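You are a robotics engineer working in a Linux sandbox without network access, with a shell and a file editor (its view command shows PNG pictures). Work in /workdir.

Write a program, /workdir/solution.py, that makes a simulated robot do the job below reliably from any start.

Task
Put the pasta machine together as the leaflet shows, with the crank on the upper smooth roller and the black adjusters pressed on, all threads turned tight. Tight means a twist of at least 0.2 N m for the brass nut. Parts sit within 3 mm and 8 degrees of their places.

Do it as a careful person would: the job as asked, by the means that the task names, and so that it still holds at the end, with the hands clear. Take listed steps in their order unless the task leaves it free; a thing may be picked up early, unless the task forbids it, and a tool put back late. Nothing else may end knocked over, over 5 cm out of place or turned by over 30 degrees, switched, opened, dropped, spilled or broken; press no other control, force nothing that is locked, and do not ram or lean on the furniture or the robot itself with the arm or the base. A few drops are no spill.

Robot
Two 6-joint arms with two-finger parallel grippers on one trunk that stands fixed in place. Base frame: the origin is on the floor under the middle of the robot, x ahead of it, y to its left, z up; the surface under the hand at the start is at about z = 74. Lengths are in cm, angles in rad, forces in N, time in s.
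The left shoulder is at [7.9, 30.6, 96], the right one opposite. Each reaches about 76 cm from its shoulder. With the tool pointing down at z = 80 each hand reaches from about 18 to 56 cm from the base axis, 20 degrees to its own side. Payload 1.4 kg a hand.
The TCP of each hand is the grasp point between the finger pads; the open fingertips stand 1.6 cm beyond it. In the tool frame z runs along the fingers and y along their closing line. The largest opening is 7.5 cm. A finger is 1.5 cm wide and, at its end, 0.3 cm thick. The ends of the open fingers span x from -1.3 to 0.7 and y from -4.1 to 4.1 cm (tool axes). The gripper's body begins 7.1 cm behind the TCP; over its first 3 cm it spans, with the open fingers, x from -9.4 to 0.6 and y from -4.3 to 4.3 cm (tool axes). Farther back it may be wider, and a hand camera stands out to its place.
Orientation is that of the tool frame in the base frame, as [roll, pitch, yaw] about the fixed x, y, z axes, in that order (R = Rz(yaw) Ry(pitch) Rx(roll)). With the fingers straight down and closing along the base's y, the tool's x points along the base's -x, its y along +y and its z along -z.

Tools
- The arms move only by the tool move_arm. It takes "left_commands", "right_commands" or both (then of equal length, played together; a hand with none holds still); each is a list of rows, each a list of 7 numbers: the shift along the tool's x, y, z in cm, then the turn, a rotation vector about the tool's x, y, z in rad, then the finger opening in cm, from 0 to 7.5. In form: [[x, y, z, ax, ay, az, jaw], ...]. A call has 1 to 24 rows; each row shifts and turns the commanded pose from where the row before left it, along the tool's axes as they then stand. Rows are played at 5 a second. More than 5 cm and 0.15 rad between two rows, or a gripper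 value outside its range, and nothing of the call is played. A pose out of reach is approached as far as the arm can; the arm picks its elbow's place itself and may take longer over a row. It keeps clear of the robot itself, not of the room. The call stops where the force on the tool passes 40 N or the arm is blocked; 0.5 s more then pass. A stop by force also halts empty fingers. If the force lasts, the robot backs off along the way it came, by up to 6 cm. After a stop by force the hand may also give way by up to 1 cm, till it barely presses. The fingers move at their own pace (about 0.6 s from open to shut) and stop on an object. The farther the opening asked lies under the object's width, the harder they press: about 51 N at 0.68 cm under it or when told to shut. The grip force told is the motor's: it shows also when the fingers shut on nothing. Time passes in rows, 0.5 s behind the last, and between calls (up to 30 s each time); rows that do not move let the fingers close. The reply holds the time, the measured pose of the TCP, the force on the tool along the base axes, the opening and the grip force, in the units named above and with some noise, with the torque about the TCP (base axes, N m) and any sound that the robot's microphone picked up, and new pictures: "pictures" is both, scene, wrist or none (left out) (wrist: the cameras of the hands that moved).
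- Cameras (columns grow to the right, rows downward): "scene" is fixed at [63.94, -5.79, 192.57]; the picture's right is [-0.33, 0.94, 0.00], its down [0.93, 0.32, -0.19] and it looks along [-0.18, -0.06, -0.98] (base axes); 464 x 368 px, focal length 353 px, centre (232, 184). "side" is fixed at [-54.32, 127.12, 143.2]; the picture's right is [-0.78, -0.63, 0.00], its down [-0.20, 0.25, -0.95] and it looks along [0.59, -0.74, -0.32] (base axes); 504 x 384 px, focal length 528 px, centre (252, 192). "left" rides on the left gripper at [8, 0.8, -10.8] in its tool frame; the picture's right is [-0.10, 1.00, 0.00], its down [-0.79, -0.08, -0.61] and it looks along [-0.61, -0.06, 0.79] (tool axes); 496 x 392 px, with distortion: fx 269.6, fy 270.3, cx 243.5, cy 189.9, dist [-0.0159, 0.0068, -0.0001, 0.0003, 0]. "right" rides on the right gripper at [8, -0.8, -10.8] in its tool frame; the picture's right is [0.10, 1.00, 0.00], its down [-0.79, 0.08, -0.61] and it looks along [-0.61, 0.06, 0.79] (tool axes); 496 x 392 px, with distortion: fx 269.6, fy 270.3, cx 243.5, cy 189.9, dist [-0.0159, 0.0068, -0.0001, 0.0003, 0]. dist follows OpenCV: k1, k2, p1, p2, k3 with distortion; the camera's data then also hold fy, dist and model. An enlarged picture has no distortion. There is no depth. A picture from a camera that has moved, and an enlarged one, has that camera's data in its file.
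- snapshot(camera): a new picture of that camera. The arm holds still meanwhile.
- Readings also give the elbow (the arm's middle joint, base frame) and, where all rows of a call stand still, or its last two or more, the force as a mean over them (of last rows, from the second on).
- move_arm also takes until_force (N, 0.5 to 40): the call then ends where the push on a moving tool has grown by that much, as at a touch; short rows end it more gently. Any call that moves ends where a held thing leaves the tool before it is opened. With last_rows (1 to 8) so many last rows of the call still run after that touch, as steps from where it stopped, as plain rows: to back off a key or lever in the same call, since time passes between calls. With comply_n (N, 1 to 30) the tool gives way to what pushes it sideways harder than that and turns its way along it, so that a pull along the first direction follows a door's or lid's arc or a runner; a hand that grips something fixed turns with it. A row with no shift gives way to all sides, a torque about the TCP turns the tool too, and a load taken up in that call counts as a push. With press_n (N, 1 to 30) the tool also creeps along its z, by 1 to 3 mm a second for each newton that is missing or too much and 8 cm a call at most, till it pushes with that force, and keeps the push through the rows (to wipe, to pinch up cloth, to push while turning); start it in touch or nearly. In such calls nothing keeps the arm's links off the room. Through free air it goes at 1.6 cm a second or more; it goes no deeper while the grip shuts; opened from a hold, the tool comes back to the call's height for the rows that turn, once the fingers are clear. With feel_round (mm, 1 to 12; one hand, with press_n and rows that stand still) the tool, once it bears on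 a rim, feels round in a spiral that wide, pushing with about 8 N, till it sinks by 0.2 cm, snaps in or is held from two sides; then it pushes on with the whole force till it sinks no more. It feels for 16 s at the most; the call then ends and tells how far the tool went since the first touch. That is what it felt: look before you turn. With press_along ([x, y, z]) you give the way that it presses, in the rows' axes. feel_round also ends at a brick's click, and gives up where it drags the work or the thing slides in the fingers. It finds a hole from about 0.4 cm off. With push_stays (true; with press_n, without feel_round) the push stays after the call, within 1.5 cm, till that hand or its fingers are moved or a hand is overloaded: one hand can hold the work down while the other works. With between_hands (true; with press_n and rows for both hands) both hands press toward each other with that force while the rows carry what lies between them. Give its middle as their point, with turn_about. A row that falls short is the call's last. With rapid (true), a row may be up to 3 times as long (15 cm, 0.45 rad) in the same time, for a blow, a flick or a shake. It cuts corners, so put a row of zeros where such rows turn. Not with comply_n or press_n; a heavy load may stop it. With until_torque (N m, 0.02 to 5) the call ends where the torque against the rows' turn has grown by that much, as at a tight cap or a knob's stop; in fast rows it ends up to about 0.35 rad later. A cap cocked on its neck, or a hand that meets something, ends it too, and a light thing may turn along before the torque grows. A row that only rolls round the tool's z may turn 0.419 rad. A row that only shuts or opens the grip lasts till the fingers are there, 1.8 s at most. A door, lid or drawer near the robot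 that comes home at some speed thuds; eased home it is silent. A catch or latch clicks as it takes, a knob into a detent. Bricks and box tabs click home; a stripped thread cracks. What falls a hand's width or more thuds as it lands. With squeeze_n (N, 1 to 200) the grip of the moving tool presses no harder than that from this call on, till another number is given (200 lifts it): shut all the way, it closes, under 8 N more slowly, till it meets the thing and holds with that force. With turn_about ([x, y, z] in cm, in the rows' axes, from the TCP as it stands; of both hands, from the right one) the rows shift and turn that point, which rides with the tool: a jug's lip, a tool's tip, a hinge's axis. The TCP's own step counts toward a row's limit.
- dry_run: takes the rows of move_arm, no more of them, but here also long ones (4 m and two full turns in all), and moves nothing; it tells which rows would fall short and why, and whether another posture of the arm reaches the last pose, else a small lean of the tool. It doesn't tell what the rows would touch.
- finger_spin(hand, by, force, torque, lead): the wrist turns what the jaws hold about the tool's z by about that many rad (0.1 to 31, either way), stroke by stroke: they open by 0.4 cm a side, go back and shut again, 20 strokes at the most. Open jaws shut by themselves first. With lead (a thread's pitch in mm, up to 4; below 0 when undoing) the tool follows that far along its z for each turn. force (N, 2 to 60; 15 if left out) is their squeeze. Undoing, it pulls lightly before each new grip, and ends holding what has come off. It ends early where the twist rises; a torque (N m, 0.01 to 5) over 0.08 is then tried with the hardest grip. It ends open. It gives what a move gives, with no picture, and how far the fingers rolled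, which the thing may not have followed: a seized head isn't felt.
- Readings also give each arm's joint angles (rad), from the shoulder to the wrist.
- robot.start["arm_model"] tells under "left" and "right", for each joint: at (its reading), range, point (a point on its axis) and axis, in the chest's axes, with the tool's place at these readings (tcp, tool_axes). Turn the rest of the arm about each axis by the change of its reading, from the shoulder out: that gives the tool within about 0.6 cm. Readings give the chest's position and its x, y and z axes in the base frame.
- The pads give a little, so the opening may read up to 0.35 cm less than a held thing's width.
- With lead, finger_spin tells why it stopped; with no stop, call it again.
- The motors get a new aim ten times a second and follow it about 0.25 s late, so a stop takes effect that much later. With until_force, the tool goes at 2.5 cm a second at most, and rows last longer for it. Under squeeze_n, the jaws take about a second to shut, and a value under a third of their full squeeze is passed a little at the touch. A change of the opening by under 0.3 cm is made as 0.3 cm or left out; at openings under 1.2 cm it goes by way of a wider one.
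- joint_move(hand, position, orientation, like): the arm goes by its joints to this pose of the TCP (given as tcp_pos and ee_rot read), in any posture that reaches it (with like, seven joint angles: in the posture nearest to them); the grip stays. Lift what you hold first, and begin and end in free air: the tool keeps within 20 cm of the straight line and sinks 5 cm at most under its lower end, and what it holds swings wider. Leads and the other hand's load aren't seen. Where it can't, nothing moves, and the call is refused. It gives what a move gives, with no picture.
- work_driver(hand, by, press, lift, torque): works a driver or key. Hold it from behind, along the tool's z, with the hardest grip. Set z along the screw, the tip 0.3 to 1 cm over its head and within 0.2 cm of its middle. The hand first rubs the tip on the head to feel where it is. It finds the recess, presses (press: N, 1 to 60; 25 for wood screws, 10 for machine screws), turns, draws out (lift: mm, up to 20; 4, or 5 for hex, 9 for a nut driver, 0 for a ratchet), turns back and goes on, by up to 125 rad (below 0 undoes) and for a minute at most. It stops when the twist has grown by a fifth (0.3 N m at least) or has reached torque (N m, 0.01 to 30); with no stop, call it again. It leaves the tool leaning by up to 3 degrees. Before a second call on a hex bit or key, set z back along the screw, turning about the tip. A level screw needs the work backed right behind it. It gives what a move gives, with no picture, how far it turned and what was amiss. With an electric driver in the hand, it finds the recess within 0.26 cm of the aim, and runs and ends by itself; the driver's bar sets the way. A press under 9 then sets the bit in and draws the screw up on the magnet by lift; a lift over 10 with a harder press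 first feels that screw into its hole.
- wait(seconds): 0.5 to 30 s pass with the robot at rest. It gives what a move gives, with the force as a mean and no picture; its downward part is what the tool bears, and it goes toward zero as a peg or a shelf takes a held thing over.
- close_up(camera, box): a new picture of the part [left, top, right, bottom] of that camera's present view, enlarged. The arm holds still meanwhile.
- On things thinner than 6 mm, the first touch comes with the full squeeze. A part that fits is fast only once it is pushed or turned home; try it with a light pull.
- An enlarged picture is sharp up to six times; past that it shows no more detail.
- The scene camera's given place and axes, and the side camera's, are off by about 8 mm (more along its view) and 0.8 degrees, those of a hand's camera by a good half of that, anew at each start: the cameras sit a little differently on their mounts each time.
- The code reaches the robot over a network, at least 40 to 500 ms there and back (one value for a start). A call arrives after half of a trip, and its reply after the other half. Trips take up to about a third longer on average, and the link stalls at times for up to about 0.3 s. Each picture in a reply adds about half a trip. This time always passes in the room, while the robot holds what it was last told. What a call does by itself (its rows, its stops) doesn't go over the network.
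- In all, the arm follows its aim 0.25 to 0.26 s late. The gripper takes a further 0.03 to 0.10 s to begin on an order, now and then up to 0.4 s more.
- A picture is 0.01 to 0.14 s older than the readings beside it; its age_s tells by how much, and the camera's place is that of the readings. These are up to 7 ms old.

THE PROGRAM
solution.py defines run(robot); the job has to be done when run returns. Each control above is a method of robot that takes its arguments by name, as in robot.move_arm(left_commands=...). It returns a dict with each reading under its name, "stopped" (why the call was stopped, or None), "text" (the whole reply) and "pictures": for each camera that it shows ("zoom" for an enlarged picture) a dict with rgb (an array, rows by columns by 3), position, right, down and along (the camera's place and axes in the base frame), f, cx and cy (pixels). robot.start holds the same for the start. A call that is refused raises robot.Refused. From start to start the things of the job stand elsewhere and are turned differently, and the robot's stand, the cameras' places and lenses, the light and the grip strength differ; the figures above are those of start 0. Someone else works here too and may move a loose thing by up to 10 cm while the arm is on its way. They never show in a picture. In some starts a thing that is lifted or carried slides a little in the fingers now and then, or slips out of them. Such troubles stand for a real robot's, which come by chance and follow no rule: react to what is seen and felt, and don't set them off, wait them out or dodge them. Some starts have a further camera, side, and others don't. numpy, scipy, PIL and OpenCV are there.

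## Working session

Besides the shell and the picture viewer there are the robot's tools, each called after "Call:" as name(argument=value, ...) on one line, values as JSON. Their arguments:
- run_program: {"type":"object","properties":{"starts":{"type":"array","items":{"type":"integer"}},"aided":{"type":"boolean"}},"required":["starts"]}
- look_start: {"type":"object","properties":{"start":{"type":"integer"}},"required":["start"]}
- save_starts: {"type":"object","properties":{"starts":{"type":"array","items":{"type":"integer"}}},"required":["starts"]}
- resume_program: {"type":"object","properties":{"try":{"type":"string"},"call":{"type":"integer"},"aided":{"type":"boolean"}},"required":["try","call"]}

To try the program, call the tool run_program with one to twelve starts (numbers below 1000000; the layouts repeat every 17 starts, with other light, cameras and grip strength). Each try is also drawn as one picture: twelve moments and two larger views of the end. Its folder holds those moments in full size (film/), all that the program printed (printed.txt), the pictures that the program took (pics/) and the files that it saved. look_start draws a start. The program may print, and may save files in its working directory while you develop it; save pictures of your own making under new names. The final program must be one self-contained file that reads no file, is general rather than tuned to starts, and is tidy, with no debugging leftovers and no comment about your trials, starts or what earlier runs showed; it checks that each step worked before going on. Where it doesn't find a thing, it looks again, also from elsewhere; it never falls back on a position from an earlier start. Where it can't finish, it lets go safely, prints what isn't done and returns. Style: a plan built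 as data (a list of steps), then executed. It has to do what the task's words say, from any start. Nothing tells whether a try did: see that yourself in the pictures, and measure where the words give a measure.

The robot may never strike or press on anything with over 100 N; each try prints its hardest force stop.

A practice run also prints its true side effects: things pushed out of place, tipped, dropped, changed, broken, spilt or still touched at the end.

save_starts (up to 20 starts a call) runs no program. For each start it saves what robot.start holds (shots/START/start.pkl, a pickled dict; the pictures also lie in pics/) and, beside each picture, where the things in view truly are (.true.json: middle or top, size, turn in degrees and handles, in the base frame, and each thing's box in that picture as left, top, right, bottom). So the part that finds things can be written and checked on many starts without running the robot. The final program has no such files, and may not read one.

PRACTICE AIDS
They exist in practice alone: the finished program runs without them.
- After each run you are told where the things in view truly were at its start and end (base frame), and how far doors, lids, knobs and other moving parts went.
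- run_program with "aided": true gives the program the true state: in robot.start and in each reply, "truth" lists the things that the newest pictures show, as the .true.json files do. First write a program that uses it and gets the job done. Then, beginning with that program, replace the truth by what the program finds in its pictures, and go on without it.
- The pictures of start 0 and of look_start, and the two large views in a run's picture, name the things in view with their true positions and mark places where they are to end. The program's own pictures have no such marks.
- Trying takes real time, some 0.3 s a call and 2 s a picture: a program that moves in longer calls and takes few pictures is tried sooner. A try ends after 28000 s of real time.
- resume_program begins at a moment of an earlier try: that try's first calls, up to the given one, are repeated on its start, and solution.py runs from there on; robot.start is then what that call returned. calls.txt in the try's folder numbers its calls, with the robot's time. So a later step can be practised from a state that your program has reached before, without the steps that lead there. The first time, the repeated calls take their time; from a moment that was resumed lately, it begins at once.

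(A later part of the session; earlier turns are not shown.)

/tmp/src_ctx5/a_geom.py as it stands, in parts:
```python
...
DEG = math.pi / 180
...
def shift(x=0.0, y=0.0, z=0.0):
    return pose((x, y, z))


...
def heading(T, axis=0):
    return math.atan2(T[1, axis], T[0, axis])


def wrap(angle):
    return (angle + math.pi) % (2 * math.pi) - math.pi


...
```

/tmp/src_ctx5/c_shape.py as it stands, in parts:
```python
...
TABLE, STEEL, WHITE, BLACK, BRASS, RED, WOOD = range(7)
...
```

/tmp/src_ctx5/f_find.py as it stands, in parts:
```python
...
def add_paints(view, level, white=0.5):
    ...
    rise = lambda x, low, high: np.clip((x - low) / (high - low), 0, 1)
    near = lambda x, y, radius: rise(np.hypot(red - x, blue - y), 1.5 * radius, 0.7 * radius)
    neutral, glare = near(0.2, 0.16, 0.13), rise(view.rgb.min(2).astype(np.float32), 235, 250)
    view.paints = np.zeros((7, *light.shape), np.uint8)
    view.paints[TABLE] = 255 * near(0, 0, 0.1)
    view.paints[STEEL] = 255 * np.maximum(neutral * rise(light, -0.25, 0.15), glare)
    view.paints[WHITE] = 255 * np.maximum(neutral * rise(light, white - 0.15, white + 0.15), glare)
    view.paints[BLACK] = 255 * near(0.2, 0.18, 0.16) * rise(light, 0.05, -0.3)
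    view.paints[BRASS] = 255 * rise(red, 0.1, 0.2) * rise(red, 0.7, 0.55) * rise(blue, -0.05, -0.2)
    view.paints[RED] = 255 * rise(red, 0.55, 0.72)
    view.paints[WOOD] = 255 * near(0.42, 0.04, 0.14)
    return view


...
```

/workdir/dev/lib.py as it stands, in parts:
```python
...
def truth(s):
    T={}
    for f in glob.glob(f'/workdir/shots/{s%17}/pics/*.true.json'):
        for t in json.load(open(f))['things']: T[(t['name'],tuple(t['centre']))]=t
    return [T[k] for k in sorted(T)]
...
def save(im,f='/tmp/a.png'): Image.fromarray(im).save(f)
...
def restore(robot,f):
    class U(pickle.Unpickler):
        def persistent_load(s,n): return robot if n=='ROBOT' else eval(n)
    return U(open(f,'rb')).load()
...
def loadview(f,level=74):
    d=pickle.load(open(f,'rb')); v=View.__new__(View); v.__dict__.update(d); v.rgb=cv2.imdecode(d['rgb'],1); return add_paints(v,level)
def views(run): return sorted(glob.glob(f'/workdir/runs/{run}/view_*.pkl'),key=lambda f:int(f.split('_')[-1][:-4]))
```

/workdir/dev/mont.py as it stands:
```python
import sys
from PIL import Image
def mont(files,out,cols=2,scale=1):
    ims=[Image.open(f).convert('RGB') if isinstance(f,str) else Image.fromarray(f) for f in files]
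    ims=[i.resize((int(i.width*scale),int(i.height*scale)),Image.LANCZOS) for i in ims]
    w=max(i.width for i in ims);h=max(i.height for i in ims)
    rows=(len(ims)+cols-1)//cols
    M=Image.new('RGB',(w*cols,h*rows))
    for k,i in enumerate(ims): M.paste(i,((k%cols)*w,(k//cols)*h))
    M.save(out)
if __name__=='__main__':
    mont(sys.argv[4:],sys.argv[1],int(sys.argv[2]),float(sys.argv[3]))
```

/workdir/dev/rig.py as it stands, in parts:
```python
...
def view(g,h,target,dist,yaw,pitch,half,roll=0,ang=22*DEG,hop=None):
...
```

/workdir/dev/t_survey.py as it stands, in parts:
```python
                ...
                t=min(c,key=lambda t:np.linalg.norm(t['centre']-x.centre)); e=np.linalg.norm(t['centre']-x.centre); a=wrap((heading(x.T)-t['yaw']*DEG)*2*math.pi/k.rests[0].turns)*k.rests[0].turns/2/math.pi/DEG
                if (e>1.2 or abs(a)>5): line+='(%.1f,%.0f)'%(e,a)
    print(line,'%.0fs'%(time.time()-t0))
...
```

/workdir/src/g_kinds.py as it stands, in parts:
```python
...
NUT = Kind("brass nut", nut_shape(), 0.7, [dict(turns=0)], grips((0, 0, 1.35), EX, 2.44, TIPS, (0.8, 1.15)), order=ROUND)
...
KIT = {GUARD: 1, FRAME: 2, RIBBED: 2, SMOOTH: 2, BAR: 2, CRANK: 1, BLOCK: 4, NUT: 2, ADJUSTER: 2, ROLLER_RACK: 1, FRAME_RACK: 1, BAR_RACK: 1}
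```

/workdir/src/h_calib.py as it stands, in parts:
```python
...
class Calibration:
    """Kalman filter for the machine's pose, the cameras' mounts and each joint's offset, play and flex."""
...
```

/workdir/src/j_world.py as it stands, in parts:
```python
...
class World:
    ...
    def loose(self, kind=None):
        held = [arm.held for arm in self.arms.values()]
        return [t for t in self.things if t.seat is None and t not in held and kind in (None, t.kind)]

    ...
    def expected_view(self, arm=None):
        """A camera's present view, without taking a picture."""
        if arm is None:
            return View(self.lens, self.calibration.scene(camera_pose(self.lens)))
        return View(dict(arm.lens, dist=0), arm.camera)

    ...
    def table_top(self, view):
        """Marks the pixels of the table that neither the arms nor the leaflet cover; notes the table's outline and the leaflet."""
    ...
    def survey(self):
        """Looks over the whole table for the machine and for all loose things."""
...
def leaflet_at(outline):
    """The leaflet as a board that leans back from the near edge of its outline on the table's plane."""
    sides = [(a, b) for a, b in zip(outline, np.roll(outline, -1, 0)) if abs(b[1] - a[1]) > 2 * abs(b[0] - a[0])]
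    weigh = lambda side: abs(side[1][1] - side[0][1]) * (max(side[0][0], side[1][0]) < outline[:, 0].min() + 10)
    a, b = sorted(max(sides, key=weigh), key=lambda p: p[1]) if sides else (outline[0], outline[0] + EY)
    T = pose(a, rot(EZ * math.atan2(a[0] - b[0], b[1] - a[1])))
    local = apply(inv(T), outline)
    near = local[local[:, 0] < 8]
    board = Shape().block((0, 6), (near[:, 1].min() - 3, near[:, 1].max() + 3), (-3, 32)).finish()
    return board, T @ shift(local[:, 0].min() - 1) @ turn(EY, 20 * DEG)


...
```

View /tmp/a.png

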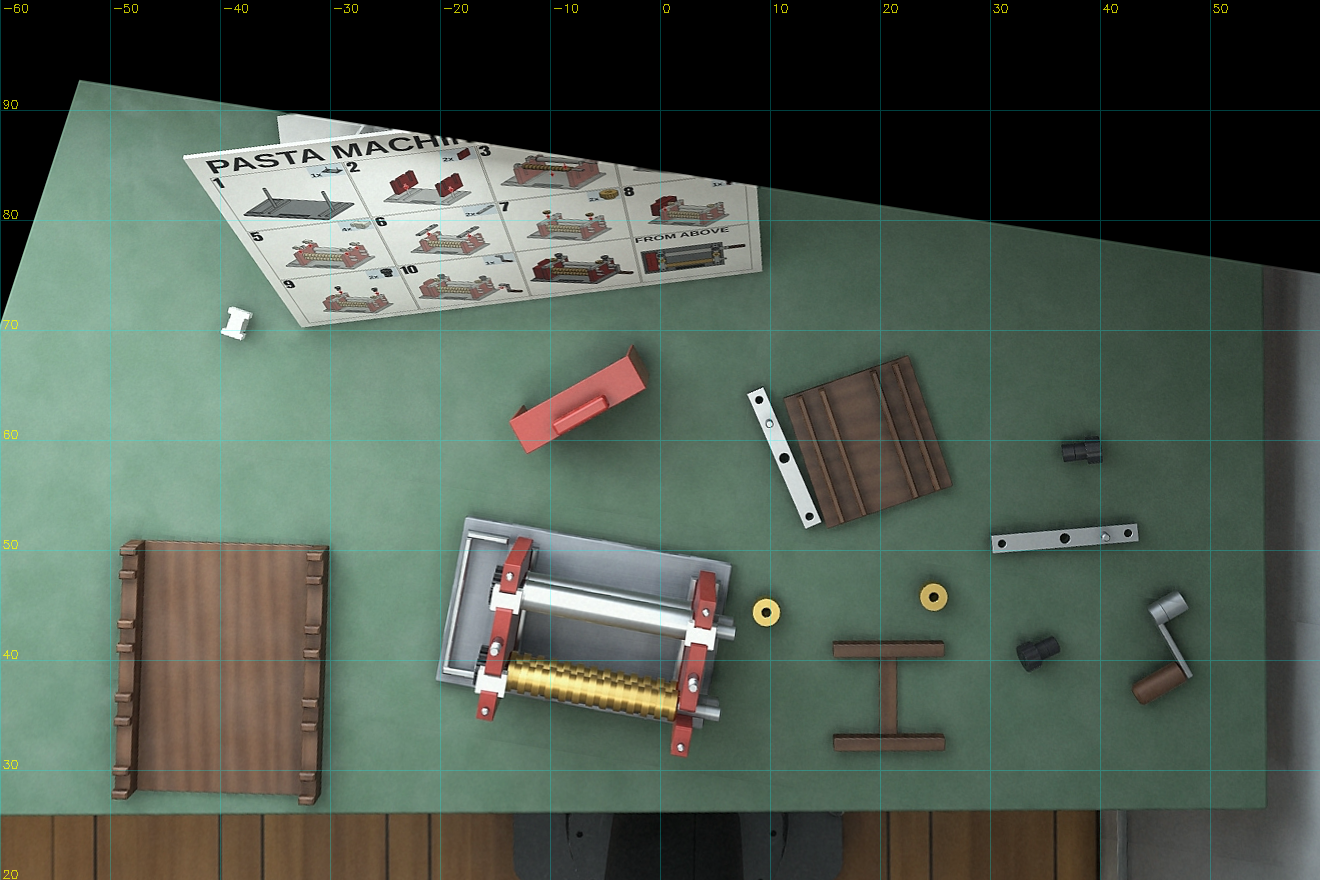

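```bash
cd /workdir; python3 - <<'EOF'
def sub(f,a,b,cnt=1):
    s=open('src/'+f).read(); assert a in s,(f,a); open('src/'+f,'w').write(s.replace(a,b,cnt))
sub('j_world.py',"near = local[local[:, 0] < 8]","near = local[local[:, 0] < 2.5]")
sub('j_world.py',"(near[:, 1].min() - 3, near[:, 1].max() + 3), (-3, 32)","(near[:, 1].min() - 1, near[:, 1].max() + 1), (-3, 32)")
sub('j_world.py',"T @ shift(local[:, 0].min() - 1) @","T @ shift(local[:, 0].min() - 0.3) @")
sub('f_find.py','''    view.paints[BRASS] = 255 * rise(red, 0.1, 0.2) * rise(red, 0.7, 0.55) * rise(blue, -0.05, -0.2)
''','''    brass = rise(red, 0.1, 0.2) * rise(red, 0.7, 0.55) * rise(blue, -0.05, -0.2)
    dazzling = rise(view.rgb[..., 1].astype(np.float32), 215, 235) * rise(cv2.blur(brass, (2 * round(sigma * shrink / 4) + 1,) * 2), 0.03, 0.07)
    view.paints[BRASS] = 255 * np.maximum(brass, dazzling)
''')
EOF
cat > dev/t_sv.py <<'EOF'
from lib import *
cv2.setNumThreads(1)
LOG=[]
def trace(*a): LOG.append(a)
def replay(run,k=0):
    """re-runs the k-th survey of a run from the first checkpoint's world"""
    f=sorted(glob.glob(f'/workdir/runs/{run}/state_*.pkl'),key=lambda f:int(f.split('_')[-1][:-4]))[0]
    w=restore(None,f); v=loadview(views(run)[k]); w.overview=lambda: v; w.things=[]; w.outline=None; w.has_machine=False; w.calibration=Calibration(74.); w.refuted=[]
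    for a in w.arms.values(): a.calibration=w.calibration
    w.survey(); return w,v
def report(w,s):
    tr=truth(s); line='%d'%s
    for k,n in KIT.items():
        f=w.loose(k); line+=' |'+k.name.split()[-1][:3]+(' MISS' if len(f)<n else '')
        for x in f:
            c=[t for t in tr if k.name in t['name']]; line+=' %02d'%(100*x.score)
            if c and k is not NUT:
                t=min(c,key=lambda t:np.linalg.norm(t['centre']-x.centre)); e=np.linalg.norm(t['centre']-x.centre); a=wrap((heading(x.T)-t['yaw']*DEG)*2*math.pi/k.rests[0].turns)*k.rests[0].turns/2/math.pi/DEG
                if (e>2.5 or abs(a)>6): line+='(%.1f,%.0f)'%(e,a)
    return line
if len(sys.argv)>1:
    for r in sys.argv[1:]:
        t0=time.time(); w,v=replay(r); print(report(w,int(r.split('start')[1])),'%.0fs'%(time.time()-t0))
EOF
cd dev; python3 t_sv.py 038_start36 038_start39; python3 - <<'EOF'
from t_sv import *
import lib
w,v=replay('038_start39'); v=loadview(views('038_start39')[0]); v.T=w.expected_view().T
al=w.table_top(v); save(cv2.resize((v.rgb*(0.3+0.7*al[...,None])).astype(np.uint8),None,fx=.45,fy=.45),'/tmp/b.png')
w,v=replay('038_start36'); v=loadview(views('038_start36')[0]); v.T=w.expected_view().T
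al=w.table_top(v); save(cv2.resize((v.rgb*(0.3+0.7*al[...,None])).astype(np.uint8),None,fx=.5,fy=.5),'/tmp/c.png')
EOF
python3 mont.py /tmp/m.png 2 1 /tmp/b.png /tmp/c.png
```

```text
sight None support 0.87 seen 882 strain 0.3 [ 1.249  0.329 -0.455] [-0.124  0.361  0.17 ]
survey gear guard [([57.0, 27.1, 79.4], -9, np.float64(0.84))]
survey side frame [([58.0, -23.8, 79.8], 65, np.float64(0.88)), ([55.1, -30.2, 79.8], 65, np.float64(0.87))]
survey ribbed roller [([40.9, 31.7, 76.1], -89, np.float64(0.72)), ([27.8, 31.5, 76.2], -89, np.float64(0.71))]
survey smooth roller [([34.4, 31.6, 76.0], -89, np.float64(0.82)), ([47.4, 31.7, 76.0], -89, np.float64(0.65))]
survey top bar [([37.6, -38.2, 76.0], -19, np.float64(0.93)), ([29.0, -15.5, 75.8], -115, np.float64(0.89))]
survey crank [([28.9, -2.8, 75.0], -89, np.float64(0.72))]
survey slide block [([33.0, 13.8, 75.0], 156, np.float64(0.8)), ([32.3, 7.6, 75.0], 165, np.float64(0.8)), ([26.8, 16.7, 75.0], 134, np.float64(0.78)), ([40.7, -12.6, 75.0], 157, np.float64(0.72))]
survey brass nut [([44.8, -16.7, 75.0], 0, np.float64(0.79))]
survey adjuster [([27.3, -41.2, 75.2], -133, np.float64(0.77))]
survey roller rack [([37.4, 32.1, 75.5], 91, np.float64(0.78))]
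survey frame rack [([56.9, -27.0, 74.8], 155, np.float64(0.58))]
survey bar rack [([33.0, -25.5, 74.6], 91, np.float64(0.94))]
36 |gua 84 |fra 87 87 |rol 71 70 |rol 81 64 |bar 93 88 |cra 72 |blo 80 79 78 71 |nut MISS 78 |adj MISS 77 |rac 77 |rac 58 |rac 94 13s
sight None support 0.87 seen 875 strain 1.0 [ 1.485  0.548 -1.073] [-0.338  0.532  0.041]
survey gear guard [([64.1, -3.0, 79.4], 167, np.float64(0.89))]
survey side frame [([58.5, -27.6, 79.8], 101, np.float64(0.88)), ([59.8, -34.5, 79.7], 101, np.float64(0.88))]
survey ribbed roller [([32.8, 24.2, 76.2], -95, np.float64(0.62)), ([45.9, 23.5, 76.0], -91, np.float64(0.54))]
survey smooth roller [([39.6, 23.8, 76.1], -93, np.float64(0.73)), ([56.8, 30.9, 75.7], 98, np.float64(0.7))]
survey top bar [([41.4, -24.5, 75.7], 62, np.float64(0.83)), ([38.9, -30.8, 75.7], -123, np.float64(0.8))]
survey crank [([37.9, -9.6, 75.0], -83, np.float64(0.71))]
survey slide block [([53.9, -18.6, 75.0], 58, np.float64(0.83)), ([34.6, -17.4, 75.0], 53, np.float64(0.82)), ([60.3, 14.6, 75.0], 111, np.float64(0.81)), ([66.1, 8.2, 75.0], 40, np.float64(0.79))]
survey brass nut [([33.0, -40.8, 75.0], 0, np.float64(0.94))]
survey adjuster [([60.4, -48.2, 75.2], -98, np.float64(0.8)), ([41.2, -51.4, 75.2], -147, np.float64(0.78))]
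survey roller rack [([42.7, 24.2, 75.5], 87, np.float64(0.79))]
survey frame rack [([59.5, -31.3, 74.8], 9, np.float64(0.62))]
survey bar rack [([40.5, -28.0, 74.6], 57, np.float64(0.81))]
39 |gua 88 |fra 88 87 |rol 61 53 |rol 73 70 |bar 83 80 |cra 70 |blo 82 81 80 78 |nut MISS 94 |adj 79 77 |rac 78 |rac 61 |rac 80 13s
sight None support 0.87 seen 875 strain 1.0 [ 1.485  0.548 -1.073] [-0.338  0.532  0.041]
survey gear guard [([64.1, -3.0, 79.4], 167, np.float64(0.89))]
survey side frame [([58.5, -27.6, 79.8], 101, np.float64(0.88)), ([59.8, -34.5, 79.7], 101, np.float64(0.88))]
survey ribbed roller [([32.8, 24.2, 76.2], -95, np.float64(0.62)), ([45.9, 23.5, 76.0], -91, np.float64(0.54))]
survey smooth roller [([39.6, 23.8, 76.1], -93, np.float64(0.73)), ([56.8, 30.9, 75.7], 98, np.float64(0.7))]
survey top bar [([41.4, -24.5, 75.7], 62, np.float64(0.83)), ([38.9, -30.8, 75.7], -123, np.float64(0.8))]
survey crank [([37.9, -9.6, 75.0], -83, np.float64(0.71))]
survey slide block [([53.9, -18.6, 75.0], 58, np.float64(0.83)), ([34.6, -17.4, 75.0], 53, np.float64(0.82)), ([60.3, 14.6, 75.0], 111, np.float64(0.81)), ([66.1, 8.2, 75.0], 40, np.float64(0.79))]
survey brass nut [([33.0, -40.8, 75.0], 0, np.float64(0.94))]
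survey adjuster [([60.4, -48.2, 75.2], -98, np.float64(0.8)), ([41.2, -51.4, 75.2], -147, np.float64(0.78))]
survey roller rack [([42.7, 24.2, 75.5], 87, np.float64(0.79))]
survey frame rack [([59.5, -31.3, 74.8], 9, np.float64(0.62))]
survey bar rack [([40.5, -28.0, 74.6], 57, np.float64(0.81))]
sight None support 0.87 seen 882 strain 0.3 [ 1.249  0.329 -0.455] [-0.124  0.361  0.17 ]
survey gear guard [([57.0, 27.1, 79.4], -9, np.float64(0.84))]
survey side frame [([58.0, -23.8, 79.8], 65, np.float64(0.88)), ([55.1, -30.2, 79.8], 65, np.float64(0.87))]
survey ribbed roller [([40.9, 31.7, 76.1], -89, np.float64(0.72)), ([27.8, 31.5, 76.2], -89, np.float64(0.71))]
survey smooth roller [([34.4, 31.6, 76.0], -89, np.float64(0.82)), ([47.4, 31.7, 76.0], -89, np.float64(0.65))]
survey top bar [([37.6, -38.2, 76.0], -19, np.float64(0.93)), ([29.0, -15.5, 75.8], -115, np.float64(0.89))]
survey crank [([28.9, -2.8, 75.0], -89, np.float64(0.72))]
survey slide block [([33.0, 13.8, 75.0], 156, np.float64(0.8)), ([32.3, 7.6, 75.0], 165, np.float64(0.8)), ([26.8, 16.7, 75.0], 134, np.float64(0.78)), ([40.7, -12.6, 75.0], 157, np.float64(0.72))]
survey brass nut [([44.8, -16.7, 75.0], 0, np.float64(0.79))]
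survey adjuster [([27.3, -41.2, 75.2], -133, np.float64(0.77))]
survey roller rack [([37.4, 32.1, 75.5], 91, np.float64(0.78))]
survey frame rack [([56.9, -27.0, 74.8], 155, np.float64(0.58))]
survey bar rack [([33.0, -25.5, 74.6], 91, np.float64(0.94))]
```

View /tmp/m.png

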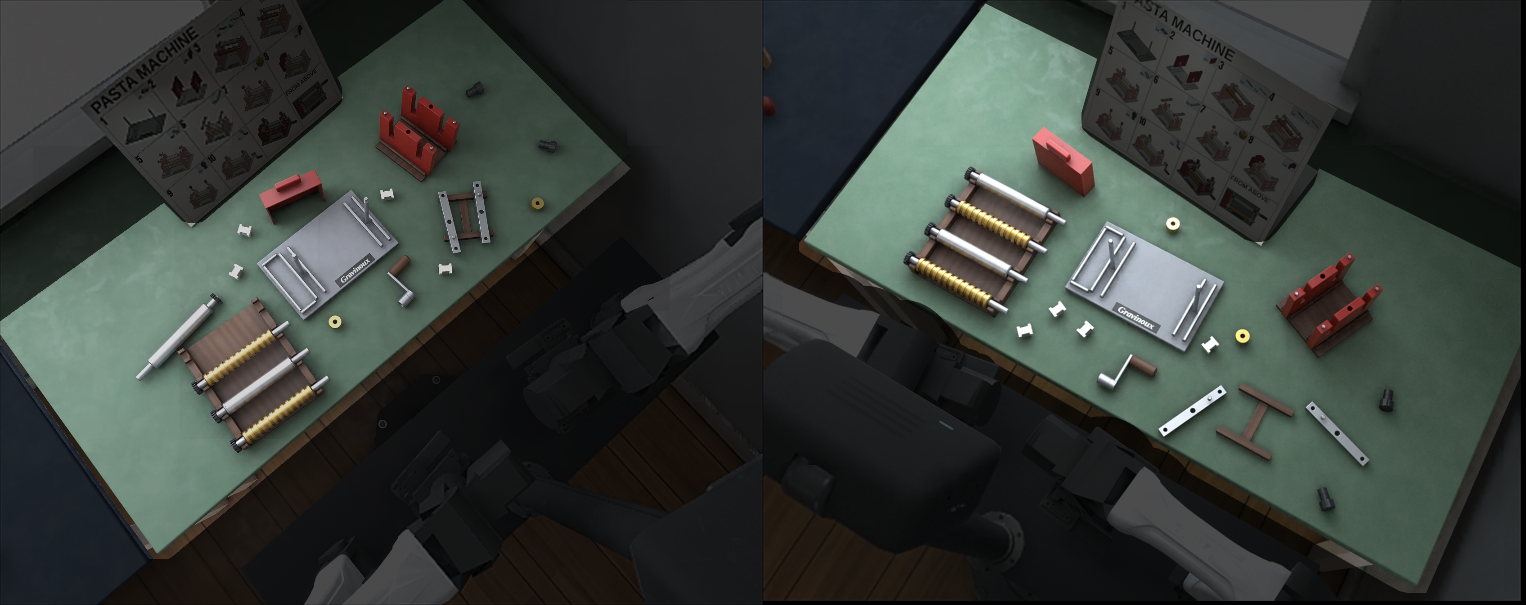

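```bash
cd /workdir; ls; wc -l src/* dev/*.py | tail -70; ls runs | tail -12
```

```text
dev
pics
runs
shots
solution.py
src
start0
    85 src/a_geom.py
    86 src/b_kin.py
   177 src/c_shape.py
   114 src/d_parts.py
   293 src/e_view.py
   169 src/f_find.py
    80 src/g_kinds.py
   110 src/h_calib.py
   249 src/i_arm.py
   305 src/j_world.py
   187 src/k_motion.py
   180 src/l_plan.py
   128 src/m_handle.py
   296 src/m_seat.py
   107 src/m_thread.py
    73 src/m_tpress.py
   122 src/n_job.py
    88 src/o_run.py
     5 dev/build.py
   107 dev/lib.py
    12 dev/mont.py
    41 dev/rig.py
    38 dev/t_plan.py
     9 dev/t_show.py
    26 dev/t_survey.py
    23 dev/t_sv.py
    52 dev/trace.py
  3162 total
032_start20
033_start20
034_start20
035_start20
036_start20
037_start20
038_start36
038_start37
038_start38
038_start39
038_start40
038_start41
```

```bash
cd /workdir; cat src/j_world.py
```

```text
# ---------------------------------------------------------------- what is where

class Thing:
    """A part or rack: loose on the table, in a hand, or seated at a pose in the machine's frame."""

    def __init__(self, sighting):
        self.kind, self.shape = sighting.kind, sighting.kind.shape
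        self.T, self.cov, self.score = sighting.T, sighting.cov, sighting.score
        self.seat, self.snapped = None, False

    @property
    def centre(self):
        return apply(self.T, self.shape.centre)


STAND = Shape().block((-20, 14.5), (-42, 42), (0, 91)).finish()


class World:
    """The robot's picture of the table, and the looks that keep it true."""

    def __init__(self, robot):
        self.robot = robot
        self.calibration = Calibration(74.0)
        self.arms = {hand: Arm(robot, hand, self.calibration) for hand in HANDS}
        self.lens = robot.start["pictures"]["scene"]
        self.things, self.fixtures, self.outline = [], [(STAND, np.eye(4))], None
        self.has_machine, self.berth = False, None
        self.filled, self.refuted = {}, []

    @property
    def machine(self):
        return self.calibration.machine

    @property
    def level(self):
        return self.calibration.level

    def other(self, arm):
        return self.arms[HANDS[arm.hand == "left"]]

    def loose(self, kind=None):
        held = [arm.held for arm in self.arms.values()]
        return [t for t in self.things if t.seat is None and t not in held and kind in (None, t.kind)]

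    def built(self, but=()):
        seated = [(t.shape, self.machine @ t.seat) for t in self.things if t.seat is not None and t not in but]
        return [(BASE.shape, self.machine)] * self.has_machine + seated

    def placed(self, but=()):
        """Shapes and poses of all that stands on the table."""
        return self.built(but) + [(t.shape, t.T) for t in self.loose() if t not in but]

    def obstacles(self, but=(), more=()):
        return Solids(self.placed(but) + self.fixtures + list(more))

    def on_table(self, point):
        return cv2.pointPolygonTest(self.outline, point[:2].tolist(), True) > 0

    def reserved(self):
        """Patches of the table that stay free for the machine and for the hands at its ends."""
        patch = np.array([(x, y, 0) for x in (-16, 21) for y in (-9, 9)])
        place = apply(self.machine if self.berth is None else self.berth, patch)
        return [np.vstack([apply(self.machine, patch), place, place + (12, 0, 0)])]

    def forget(self, thing):
        """Strikes out a thing that is not where it was believed to be."""
        self.things.remove(thing)
        self.filled = {seat: part for seat, part in self.filled.items() if part is not thing}

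    # -- pictures

    def expected_view(self, arm=None):
        """A camera's present view, without taking a picture."""
        if arm is None:
            return View(self.lens, self.calibration.scene(camera_pose(self.lens)))
        return View(dict(arm.lens, dist=0), arm.camera)

    def close_up(self, arm, points, border=0.0):
        """An enlarged picture, by a hand's camera or else the scene's, that shows these points."""
        whole = self.expected_view(arm)
        points = np.reshape(points, (-1, 3))
        pixels, pad = whole.project(points), border * whole.scale(points.mean(0))
        low, high = np.clip(pixels.min(0) - pad, 0, whole.size), np.clip(pixels.max(0) + pad, 0, whole.size)
        half = whole.size / 2 * np.clip(((high - low) / whole.size).max(), 1 / 6, 1)
        middle = np.clip((low + high) / 2, half, whole.size - half)
        box = np.round(np.concatenate([middle - half, middle + half])).astype(int).tolist()
        reply = self.robot.close_up(camera=arm.hand if arm else "scene", box=box)
        if arm and arm.hand + "_tcp_pos" in reply:
            arm.note(reply)
        return View(reply["pictures"]["zoom"], self.expected_view(arm).T)

    def arm_mask(self, view, poses):
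        mask = np.zeros(view.size[::-1], np.uint8)
        for arm, T in poses:
            centres, radii = arm.balls(T, arm.width)
            for centre, radius in zip(centres[0], radii):
                if (centre - view.T[:3, 3]) @ view.T[:3, 2] > 3:
                    cv2.circle(mask, view.project(centre).astype(int).tolist(), int((radius + 1.2) * view.scale(centre)), 1, -1)
        return mask > 0

    def work_area(self, view, far=82):
        mask = np.zeros(view.size[::-1], np.uint8)
        corners = [(x, y, self.level) for x, y in ((16, -62), (far, -62), (far, 62), (16, 62))]
        return cv2.fillConvexPoly(mask, view.project(corners).astype(np.int32), 1) > 0

    def overview(self):
        """The work area from the scene camera, put together from enlarged tiles."""
        whole = self.robot.snapshot(camera="scene")["pictures"]["scene"]
        view = self.expected_view()
        tile = (view.size * min(1.0, view.scale(np.array([50, 0, self.level])) / 11)).astype(int)
        y, x = np.nonzero(self.work_area(view))
        cover = lambda v, n, limit: np.linspace(v.min(), max(v.min(), v.max() - n), math.ceil((np.ptp(v) + 1) / (n - 2))).clip(0, limit - n).astype(int)
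        tiles = [self.robot.close_up(camera="scene", box=[int(v) for v in (left, top, left + tile[0], top + tile[1])])["pictures"]["zoom"]
                 for top in cover(y, tile[1], view.size[1]) for left in cover(x[(y >= top) & (y < top + tile[1])], tile[0], view.size[0])]
        return add_paints(View(stitch(whole, tiles), view.T), self.level)

    def table_top(self, view):
        """Marks the pixels of the table that neither the arms nor the leaflet cover; notes the table's outline and the leaflet."""
        scale = view.scale(np.array([50, 0, self.level])) / 4
        small = lambda image: cv2.resize(image.astype(np.uint8), None, fx=0.25, fy=0.25, interpolation=cv2.INTER_AREA)
        disc = lambda cm: cv2.getStructuringElement(cv2.MORPH_ELLIPSE, (2 * round(cm * scale / 2) + 1,) * 2)
        hull = lambda mask: cv2.convexHull(np.argwhere(mask)[:, ::-1] * 4 + 2)
        filled = lambda corners: cv2.fillConvexPoly(np.zeros(view.size[::-1], np.uint8), corners, 1)
        arms = self.arm_mask(view, [(arm, arm.tool) for arm in self.arms.values()])
        labels, _ = ndimage.label(cv2.erode(small(view.paints[TABLE]), disc(1)) > 200)
        sizes = np.bincount(labels.ravel())[1:]
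        corners = hull(np.isin(labels, 1 + np.flatnonzero(sizes > 0.1 * sizes.max())))
        top = cv2.dilate(filled(corners), np.ones((int(14 * scale),) * 2)) > 0
        paper = cv2.morphologyEx(small(view.paints[STEEL] * (top & ~arms)), cv2.MORPH_OPEN, disc(0.5)) > 128
        paper = ndimage.binary_fill_holes(cv2.morphologyEx(paper.astype(np.uint8), cv2.MORPH_CLOSE, disc(1)))
        labels, count = ndimage.label(cv2.morphologyEx(paper.astype(np.uint8), cv2.MORPH_OPEN, disc(5)))
        beyond = ~small(self.work_area(view, 78)).astype(bool) | (ndimage.binary_erosion(np.ones_like(paper), iterations=3) == 0)
        sheet = np.isin(labels, [k for k in range(1, count + 1) if beyond[labels == k].any()])
        if self.outline is None:
            self.outline = view.on_level(corners[:, 0], self.level)[:, :2].astype(np.float32)
        if sheet.any():
            top &= cv2.dilate(filled(hull(sheet)), np.ones((int(4 * scale),) * 2)) == 0
            self.fixtures[1:] = [leaflet_at(view.on_level(hull(sheet)[:, 0], self.level))]
        return top & ~arms & self.work_area(view)

    def survey(self):
        """Looks over the whole table for the machine and for all loose things."""
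        view = self.overview()
        record_view(view)
        allowed = self.table_top(view)
        if not (self.has_machine and self.sight_machine(None, view)):
            self.find_machine(view, allowed)
        known, others = self.loose(), self.built()
        self.things = [t for t in self.things if t not in known]
        others += [(arm.held.shape, arm.tool @ arm.grasp) for arm in self.arms.values() if arm.held]
        erase(view, others)
        for kind, count in KIT.items():
            count -= sum(t.kind is kind for t in self.things)
            things = self.look_for(view, kind, count, others, allowed) if count else []
            for thing in known:
                if thing.kind is kind and all(np.linalg.norm(t.centre - thing.centre) > 2 for t in things):
                    hidden = not allowed[tuple(np.clip(view.project(thing.centre), 0, view.size - 1).astype(int)[::-1])]
                    thing.score = min(thing.score, 0.58 if hidden else 0.45)
                    things.append(thing)
            things = sorted(things, key=lambda t: -t.score)[:count]
            trace("survey", kind.name, [(t.centre.round(1).tolist(), round(heading(t.T) / DEG), round(t.score, 2)) for t in things])
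            self.things += things
            others += [(t.shape, t.T) for t in things]
            erase(view, [(t.shape, t.T) for t in things if t.score > 0.6])

    def look_for(self, view, kind, count, others, allowed):
        """Things of a kind in a picture: first as they usually lie, then in every way that they can."""
        found = []
        for every_rest in (False, True)[:len(kind.rests)]:
            if sum(s.score > 0.6 for s in found) < count:
                more = search(view, kind, self.level, others, count + 1, allowed, self.on_table, every_rest)
                found = sorted(found + more, key=lambda s: -s.score)
        things = []
        for sighting in found:
            near = lambda centre: np.linalg.norm(sighting.centre - centre) < 1.5
            if not any(near(t.centre) for t in things) and (sighting.score > 0.7 or not any(near(c) for k, c in self.refuted if k is kind)):
                things.append(Thing(sighting))
                things[-1].cov = sighting.cov + kind.rest_of(sighting.T).spread(sighting.T, 0.35, 1.0)
        return things

    def find_machine(self, view, allowed):
        found = search(view, BASE, self.level, [], 1, allowed, self.on_table)
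        if not found:
            raise Trouble("the machine's base is not in sight")
        self.calibration.machine = pose((*found[0].T[:2, 3], self.level), rot(EZ * heading(found[0].T)))
        self.calibration.loosen(3, 6)
        self.has_machine = True
        self.sight_machine(None, view)

    def riders(self, arm, camera):
        """The hand and what it holds, as bodies that ride with its camera."""
        bodies = [Body(hand_shape(arm.width), inv(arm.mount), camera, matched=False)]
        return bodies + ([Body(arm.held.shape, arm.hold, camera, matched=False)] if arm.held else [])

    def sight_machine(self, arm, view):
        """Fits the machine into a picture and corrects the calibration by it; tells whether it was seen well."""
        calibration = self.calibration
        if arm:
            calibration.move_on(arm.hand, arm.q)
            view.T = arm.camera
            rows = calibration.hand_rows(arm.hand, arm.kin, arm.q, arm.torque, view.T)
        else:
            rows = calibration.scene_rows(view.T)
        camera = Unknown(view.T, calibration.expect(rows))
        marks = [Body(shape, T, matched=shape in LANDMARKS) for shape, T in self.built()]
        hiding = [Body(t.shape, t.T, matched=False) for t in self.loose() if t.shape.radius > 6] + (self.riders(arm, camera) if arm else [])
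        support, seen = align(view, camera, marks, hiding, apply(self.machine, (0, 0, 4)))
        strain = camera.strain
        trace("sight", arm and arm.hand, "support %.2f seen %d strain %.1f" % (support, seen, strain), camera.offset[:3], camera.offset[3:] / DEG)
        record("sight", arm and (arm.hand, arm.read, arm.torque), inv(self.machine) @ camera.T, camera.cov, support)
        good = seen > 80 and support > (0.48 if strain < 12 else 0.6) and strain < 80
        snap("machine", view, marks + hiding)
        if good:
            before = self.expected_view().T
            calibration.absorb(rows, camera)
            for thing in self.loose() if arm else ():
                thing.T = self.expected_view().T @ inv(before) @ thing.T
        view.T = self.expected_view(arm).T
        return good

    def place_machine(self, arm, view):
        """Sights the machine by a hand's camera, and again more widely if it is not where it is expected."""
        if self.sight_machine(arm, view):
            return True
        before = self.calibration.P.copy()
        self.calibration.unsettle(arm.hand)
        if self.sight_machine(arm, view):
            return True
        self.calibration.P = before
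        return False

    def sight_thing(self, arm, thing):
        """Fits a loose thing afresh into a hand's picture; tells whether it is still about where it was."""
        kind, shape = thing.kind, thing.shape
        view = add_paints(self.close_up(arm, apply(thing.T, shape.corners), 3.0), self.level, white=0.1)
        others = self.placed([thing]) + [(hand_shape(arm.width), arm.tool)]
        cov = thing.cov + spread((0.35, 0.35, 0.2), (0.4, 0.4, 3.0))
        best = judge(view, kind, thing.T, cov, others, True)
        if kind.rest_of(thing.T).turns > 4:
            best = max(best, judge(view, kind, reversed_pose(best.T, best.centre), cov, others, True), key=lambda s: s.score)
        if best.score < kind.sure:
            guesses = sweep(view, kind, list(enumerate(kind.rests)), thing.centre, self.level, 2.5)[:3]
            best = max([best] + [judge(view, kind, T, kind.rests[n].spread(T, 1.0, 6.0) + spread(0.2, 0.4), others, True) for _, n, T in guesses], key=lambda s: s.score)
        trace("thing", kind.name, "score %.2f" % best.score, best.centre - thing.centre, "turn %.1f" % (gap(kind.twin_nearest(best.T, thing.T), thing.T)[1] / DEG), best.centre)
        snap(kind.name, view, [Body(shape, best.T)] + [Body(s, T, matched=False) for s, T in others])
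        if best.score > kind.sure - 0.15:
            thing.T, thing.cov = best.T, best.cov
        return best.score > kind.sure - 0.15

    def sight_held(self, arm, view, poses, cov, pivot):
        """Fits the held thing into its hand's picture, starting from likely poses; gives the best fit."""
        shape = arm.held.shape
        part = view.crop(apply(poses[0], shape.centre), 1.6 * shape.radius + 1.5, 45.0)
        others = [(hand_shape(arm.width), arm.tool)] + self.built()
        best = max((locate(part, shape, T, cov, pivot, others) for T in poses), key=lambda body: body.support)
        trace("held", arm.held.kind.name, "support %.2f seen %d" % (best.support, best.seen), arm.tool[:3, :3].T @ best.where.offset[:3], arm.tool[:3, :3].T @ best.where.offset[3:] / DEG, "width", arm.width)
        snap("held", part, [best] + [Body(s, T, matched=False) for s, T in others])
        return best


LANDMARKS = (BASE.shape, FRAME.shape, BAR.shape)


def leaflet_at(outline):
    """The leaflet as a board that leans back from the near edge of its outline on the table's plane."""
    sides = [(a, b) for a, b in zip(outline, np.roll(outline, -1, 0)) if abs(b[1] - a[1]) > 2 * abs(b[0] - a[0])]
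    weigh = lambda side: abs(side[1][1] - side[0][1]) * (max(side[0][0], side[1][0]) < outline[:, 0].min() + 10)
    a, b = sorted(max(sides, key=weigh), key=lambda p: p[1]) if sides else (outline[0], outline[0] + EY)
    T = pose(a, rot(EZ * math.atan2(a[0] - b[0], b[1] - a[1])))
    local = apply(inv(T), outline)
    near = local[local[:, 0] < 2.5]
    board = Shape().block((0, 6), (near[:, 1].min() - 1, near[:, 1].max() + 1), (-3, 32)).finish()
    return board, T @ shift(local[:, 0].min() - 0.3) @ turn(EY, 20 * DEG)


def align(view, camera, marks, hiding, middle):
    """Moves a camera till known bodies lie on its picture, searching as widely as the camera is uncertain."""
    across = view.T[:3, :2].T @ np.hstack([-np.eye(3), skew(middle - view.T[:3, 3])])
    doubt = math.sqrt(np.linalg.eigvalsh(across @ camera.cov @ across.T).max()) * view.scale(middle)
    starts = [view.T]
    if doubt > 4:
        blur, ranked = int(np.clip(doubt / 5, 3, 6)), []
        roll = math.sqrt(view.T[:3, 2] @ camera.cov[3:, 3:] @ view.T[:3, 2])
        blockers, stated = Solids((b.shape, b.T) for b in marks + hiding), view.T
        sets = [(b, view.visible(b.shape, b.T, blockers, 120)) for b in marks if b.matched]
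        points = np.vstack([apply(b.T, e[:, :3]) for b, e in sets])
        directions = np.vstack([e[:, 3:] @ b.T[:3, :3].T for b, e in sets])
        for angle in np.linspace(-2.5, 2.5, 1 + 2 * round(roll / DEG)) * roll * (roll > 0.5 * DEG) if len(points) else ():
            view.T = nudge(stated, np.concatenate([[0, 0, 0], unit(middle - stated[:3, 3]) * angle]))
            shifts, score = view.slide(*view.normals(points, directions), int(min(3.5 * doubt + 4, 30 * blur)), blur)
            pixel = view.project(middle)
            swing = np.cross(unit(view.rays(pixel + shifts[score.argmax()])), unit(view.rays(pixel)))
            ranked.append((score.max(), nudge(view.T, np.concatenate([[0, 0, 0], swing]))))
        starts = [T for _, T in sorted(ranked, key=lambda item: -item[0])[:3]] + [stated] * int(doubt < 10)
    outcomes = [(0.0, 0, camera.prior, camera.cov)]
    for T in starts:
        view.T = camera.T = T
        fit([(view, camera)], marks + hiding, (12, 8, 6, 4, 3, 3, 2) if doubt > 2 else (7, 5, 4, 3, 2))
        seen = sum(b.seen for b in marks)
        outcomes.append((sum(b.support * b.seen for b in marks) / max(seen, 1), seen, camera.T, camera.cov))
        if outcomes[-1][0] > 0.82:
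            break
    support, seen, camera.T, camera.cov = max(outcomes, key=lambda outcome: outcome[0])
    return support, seen
```

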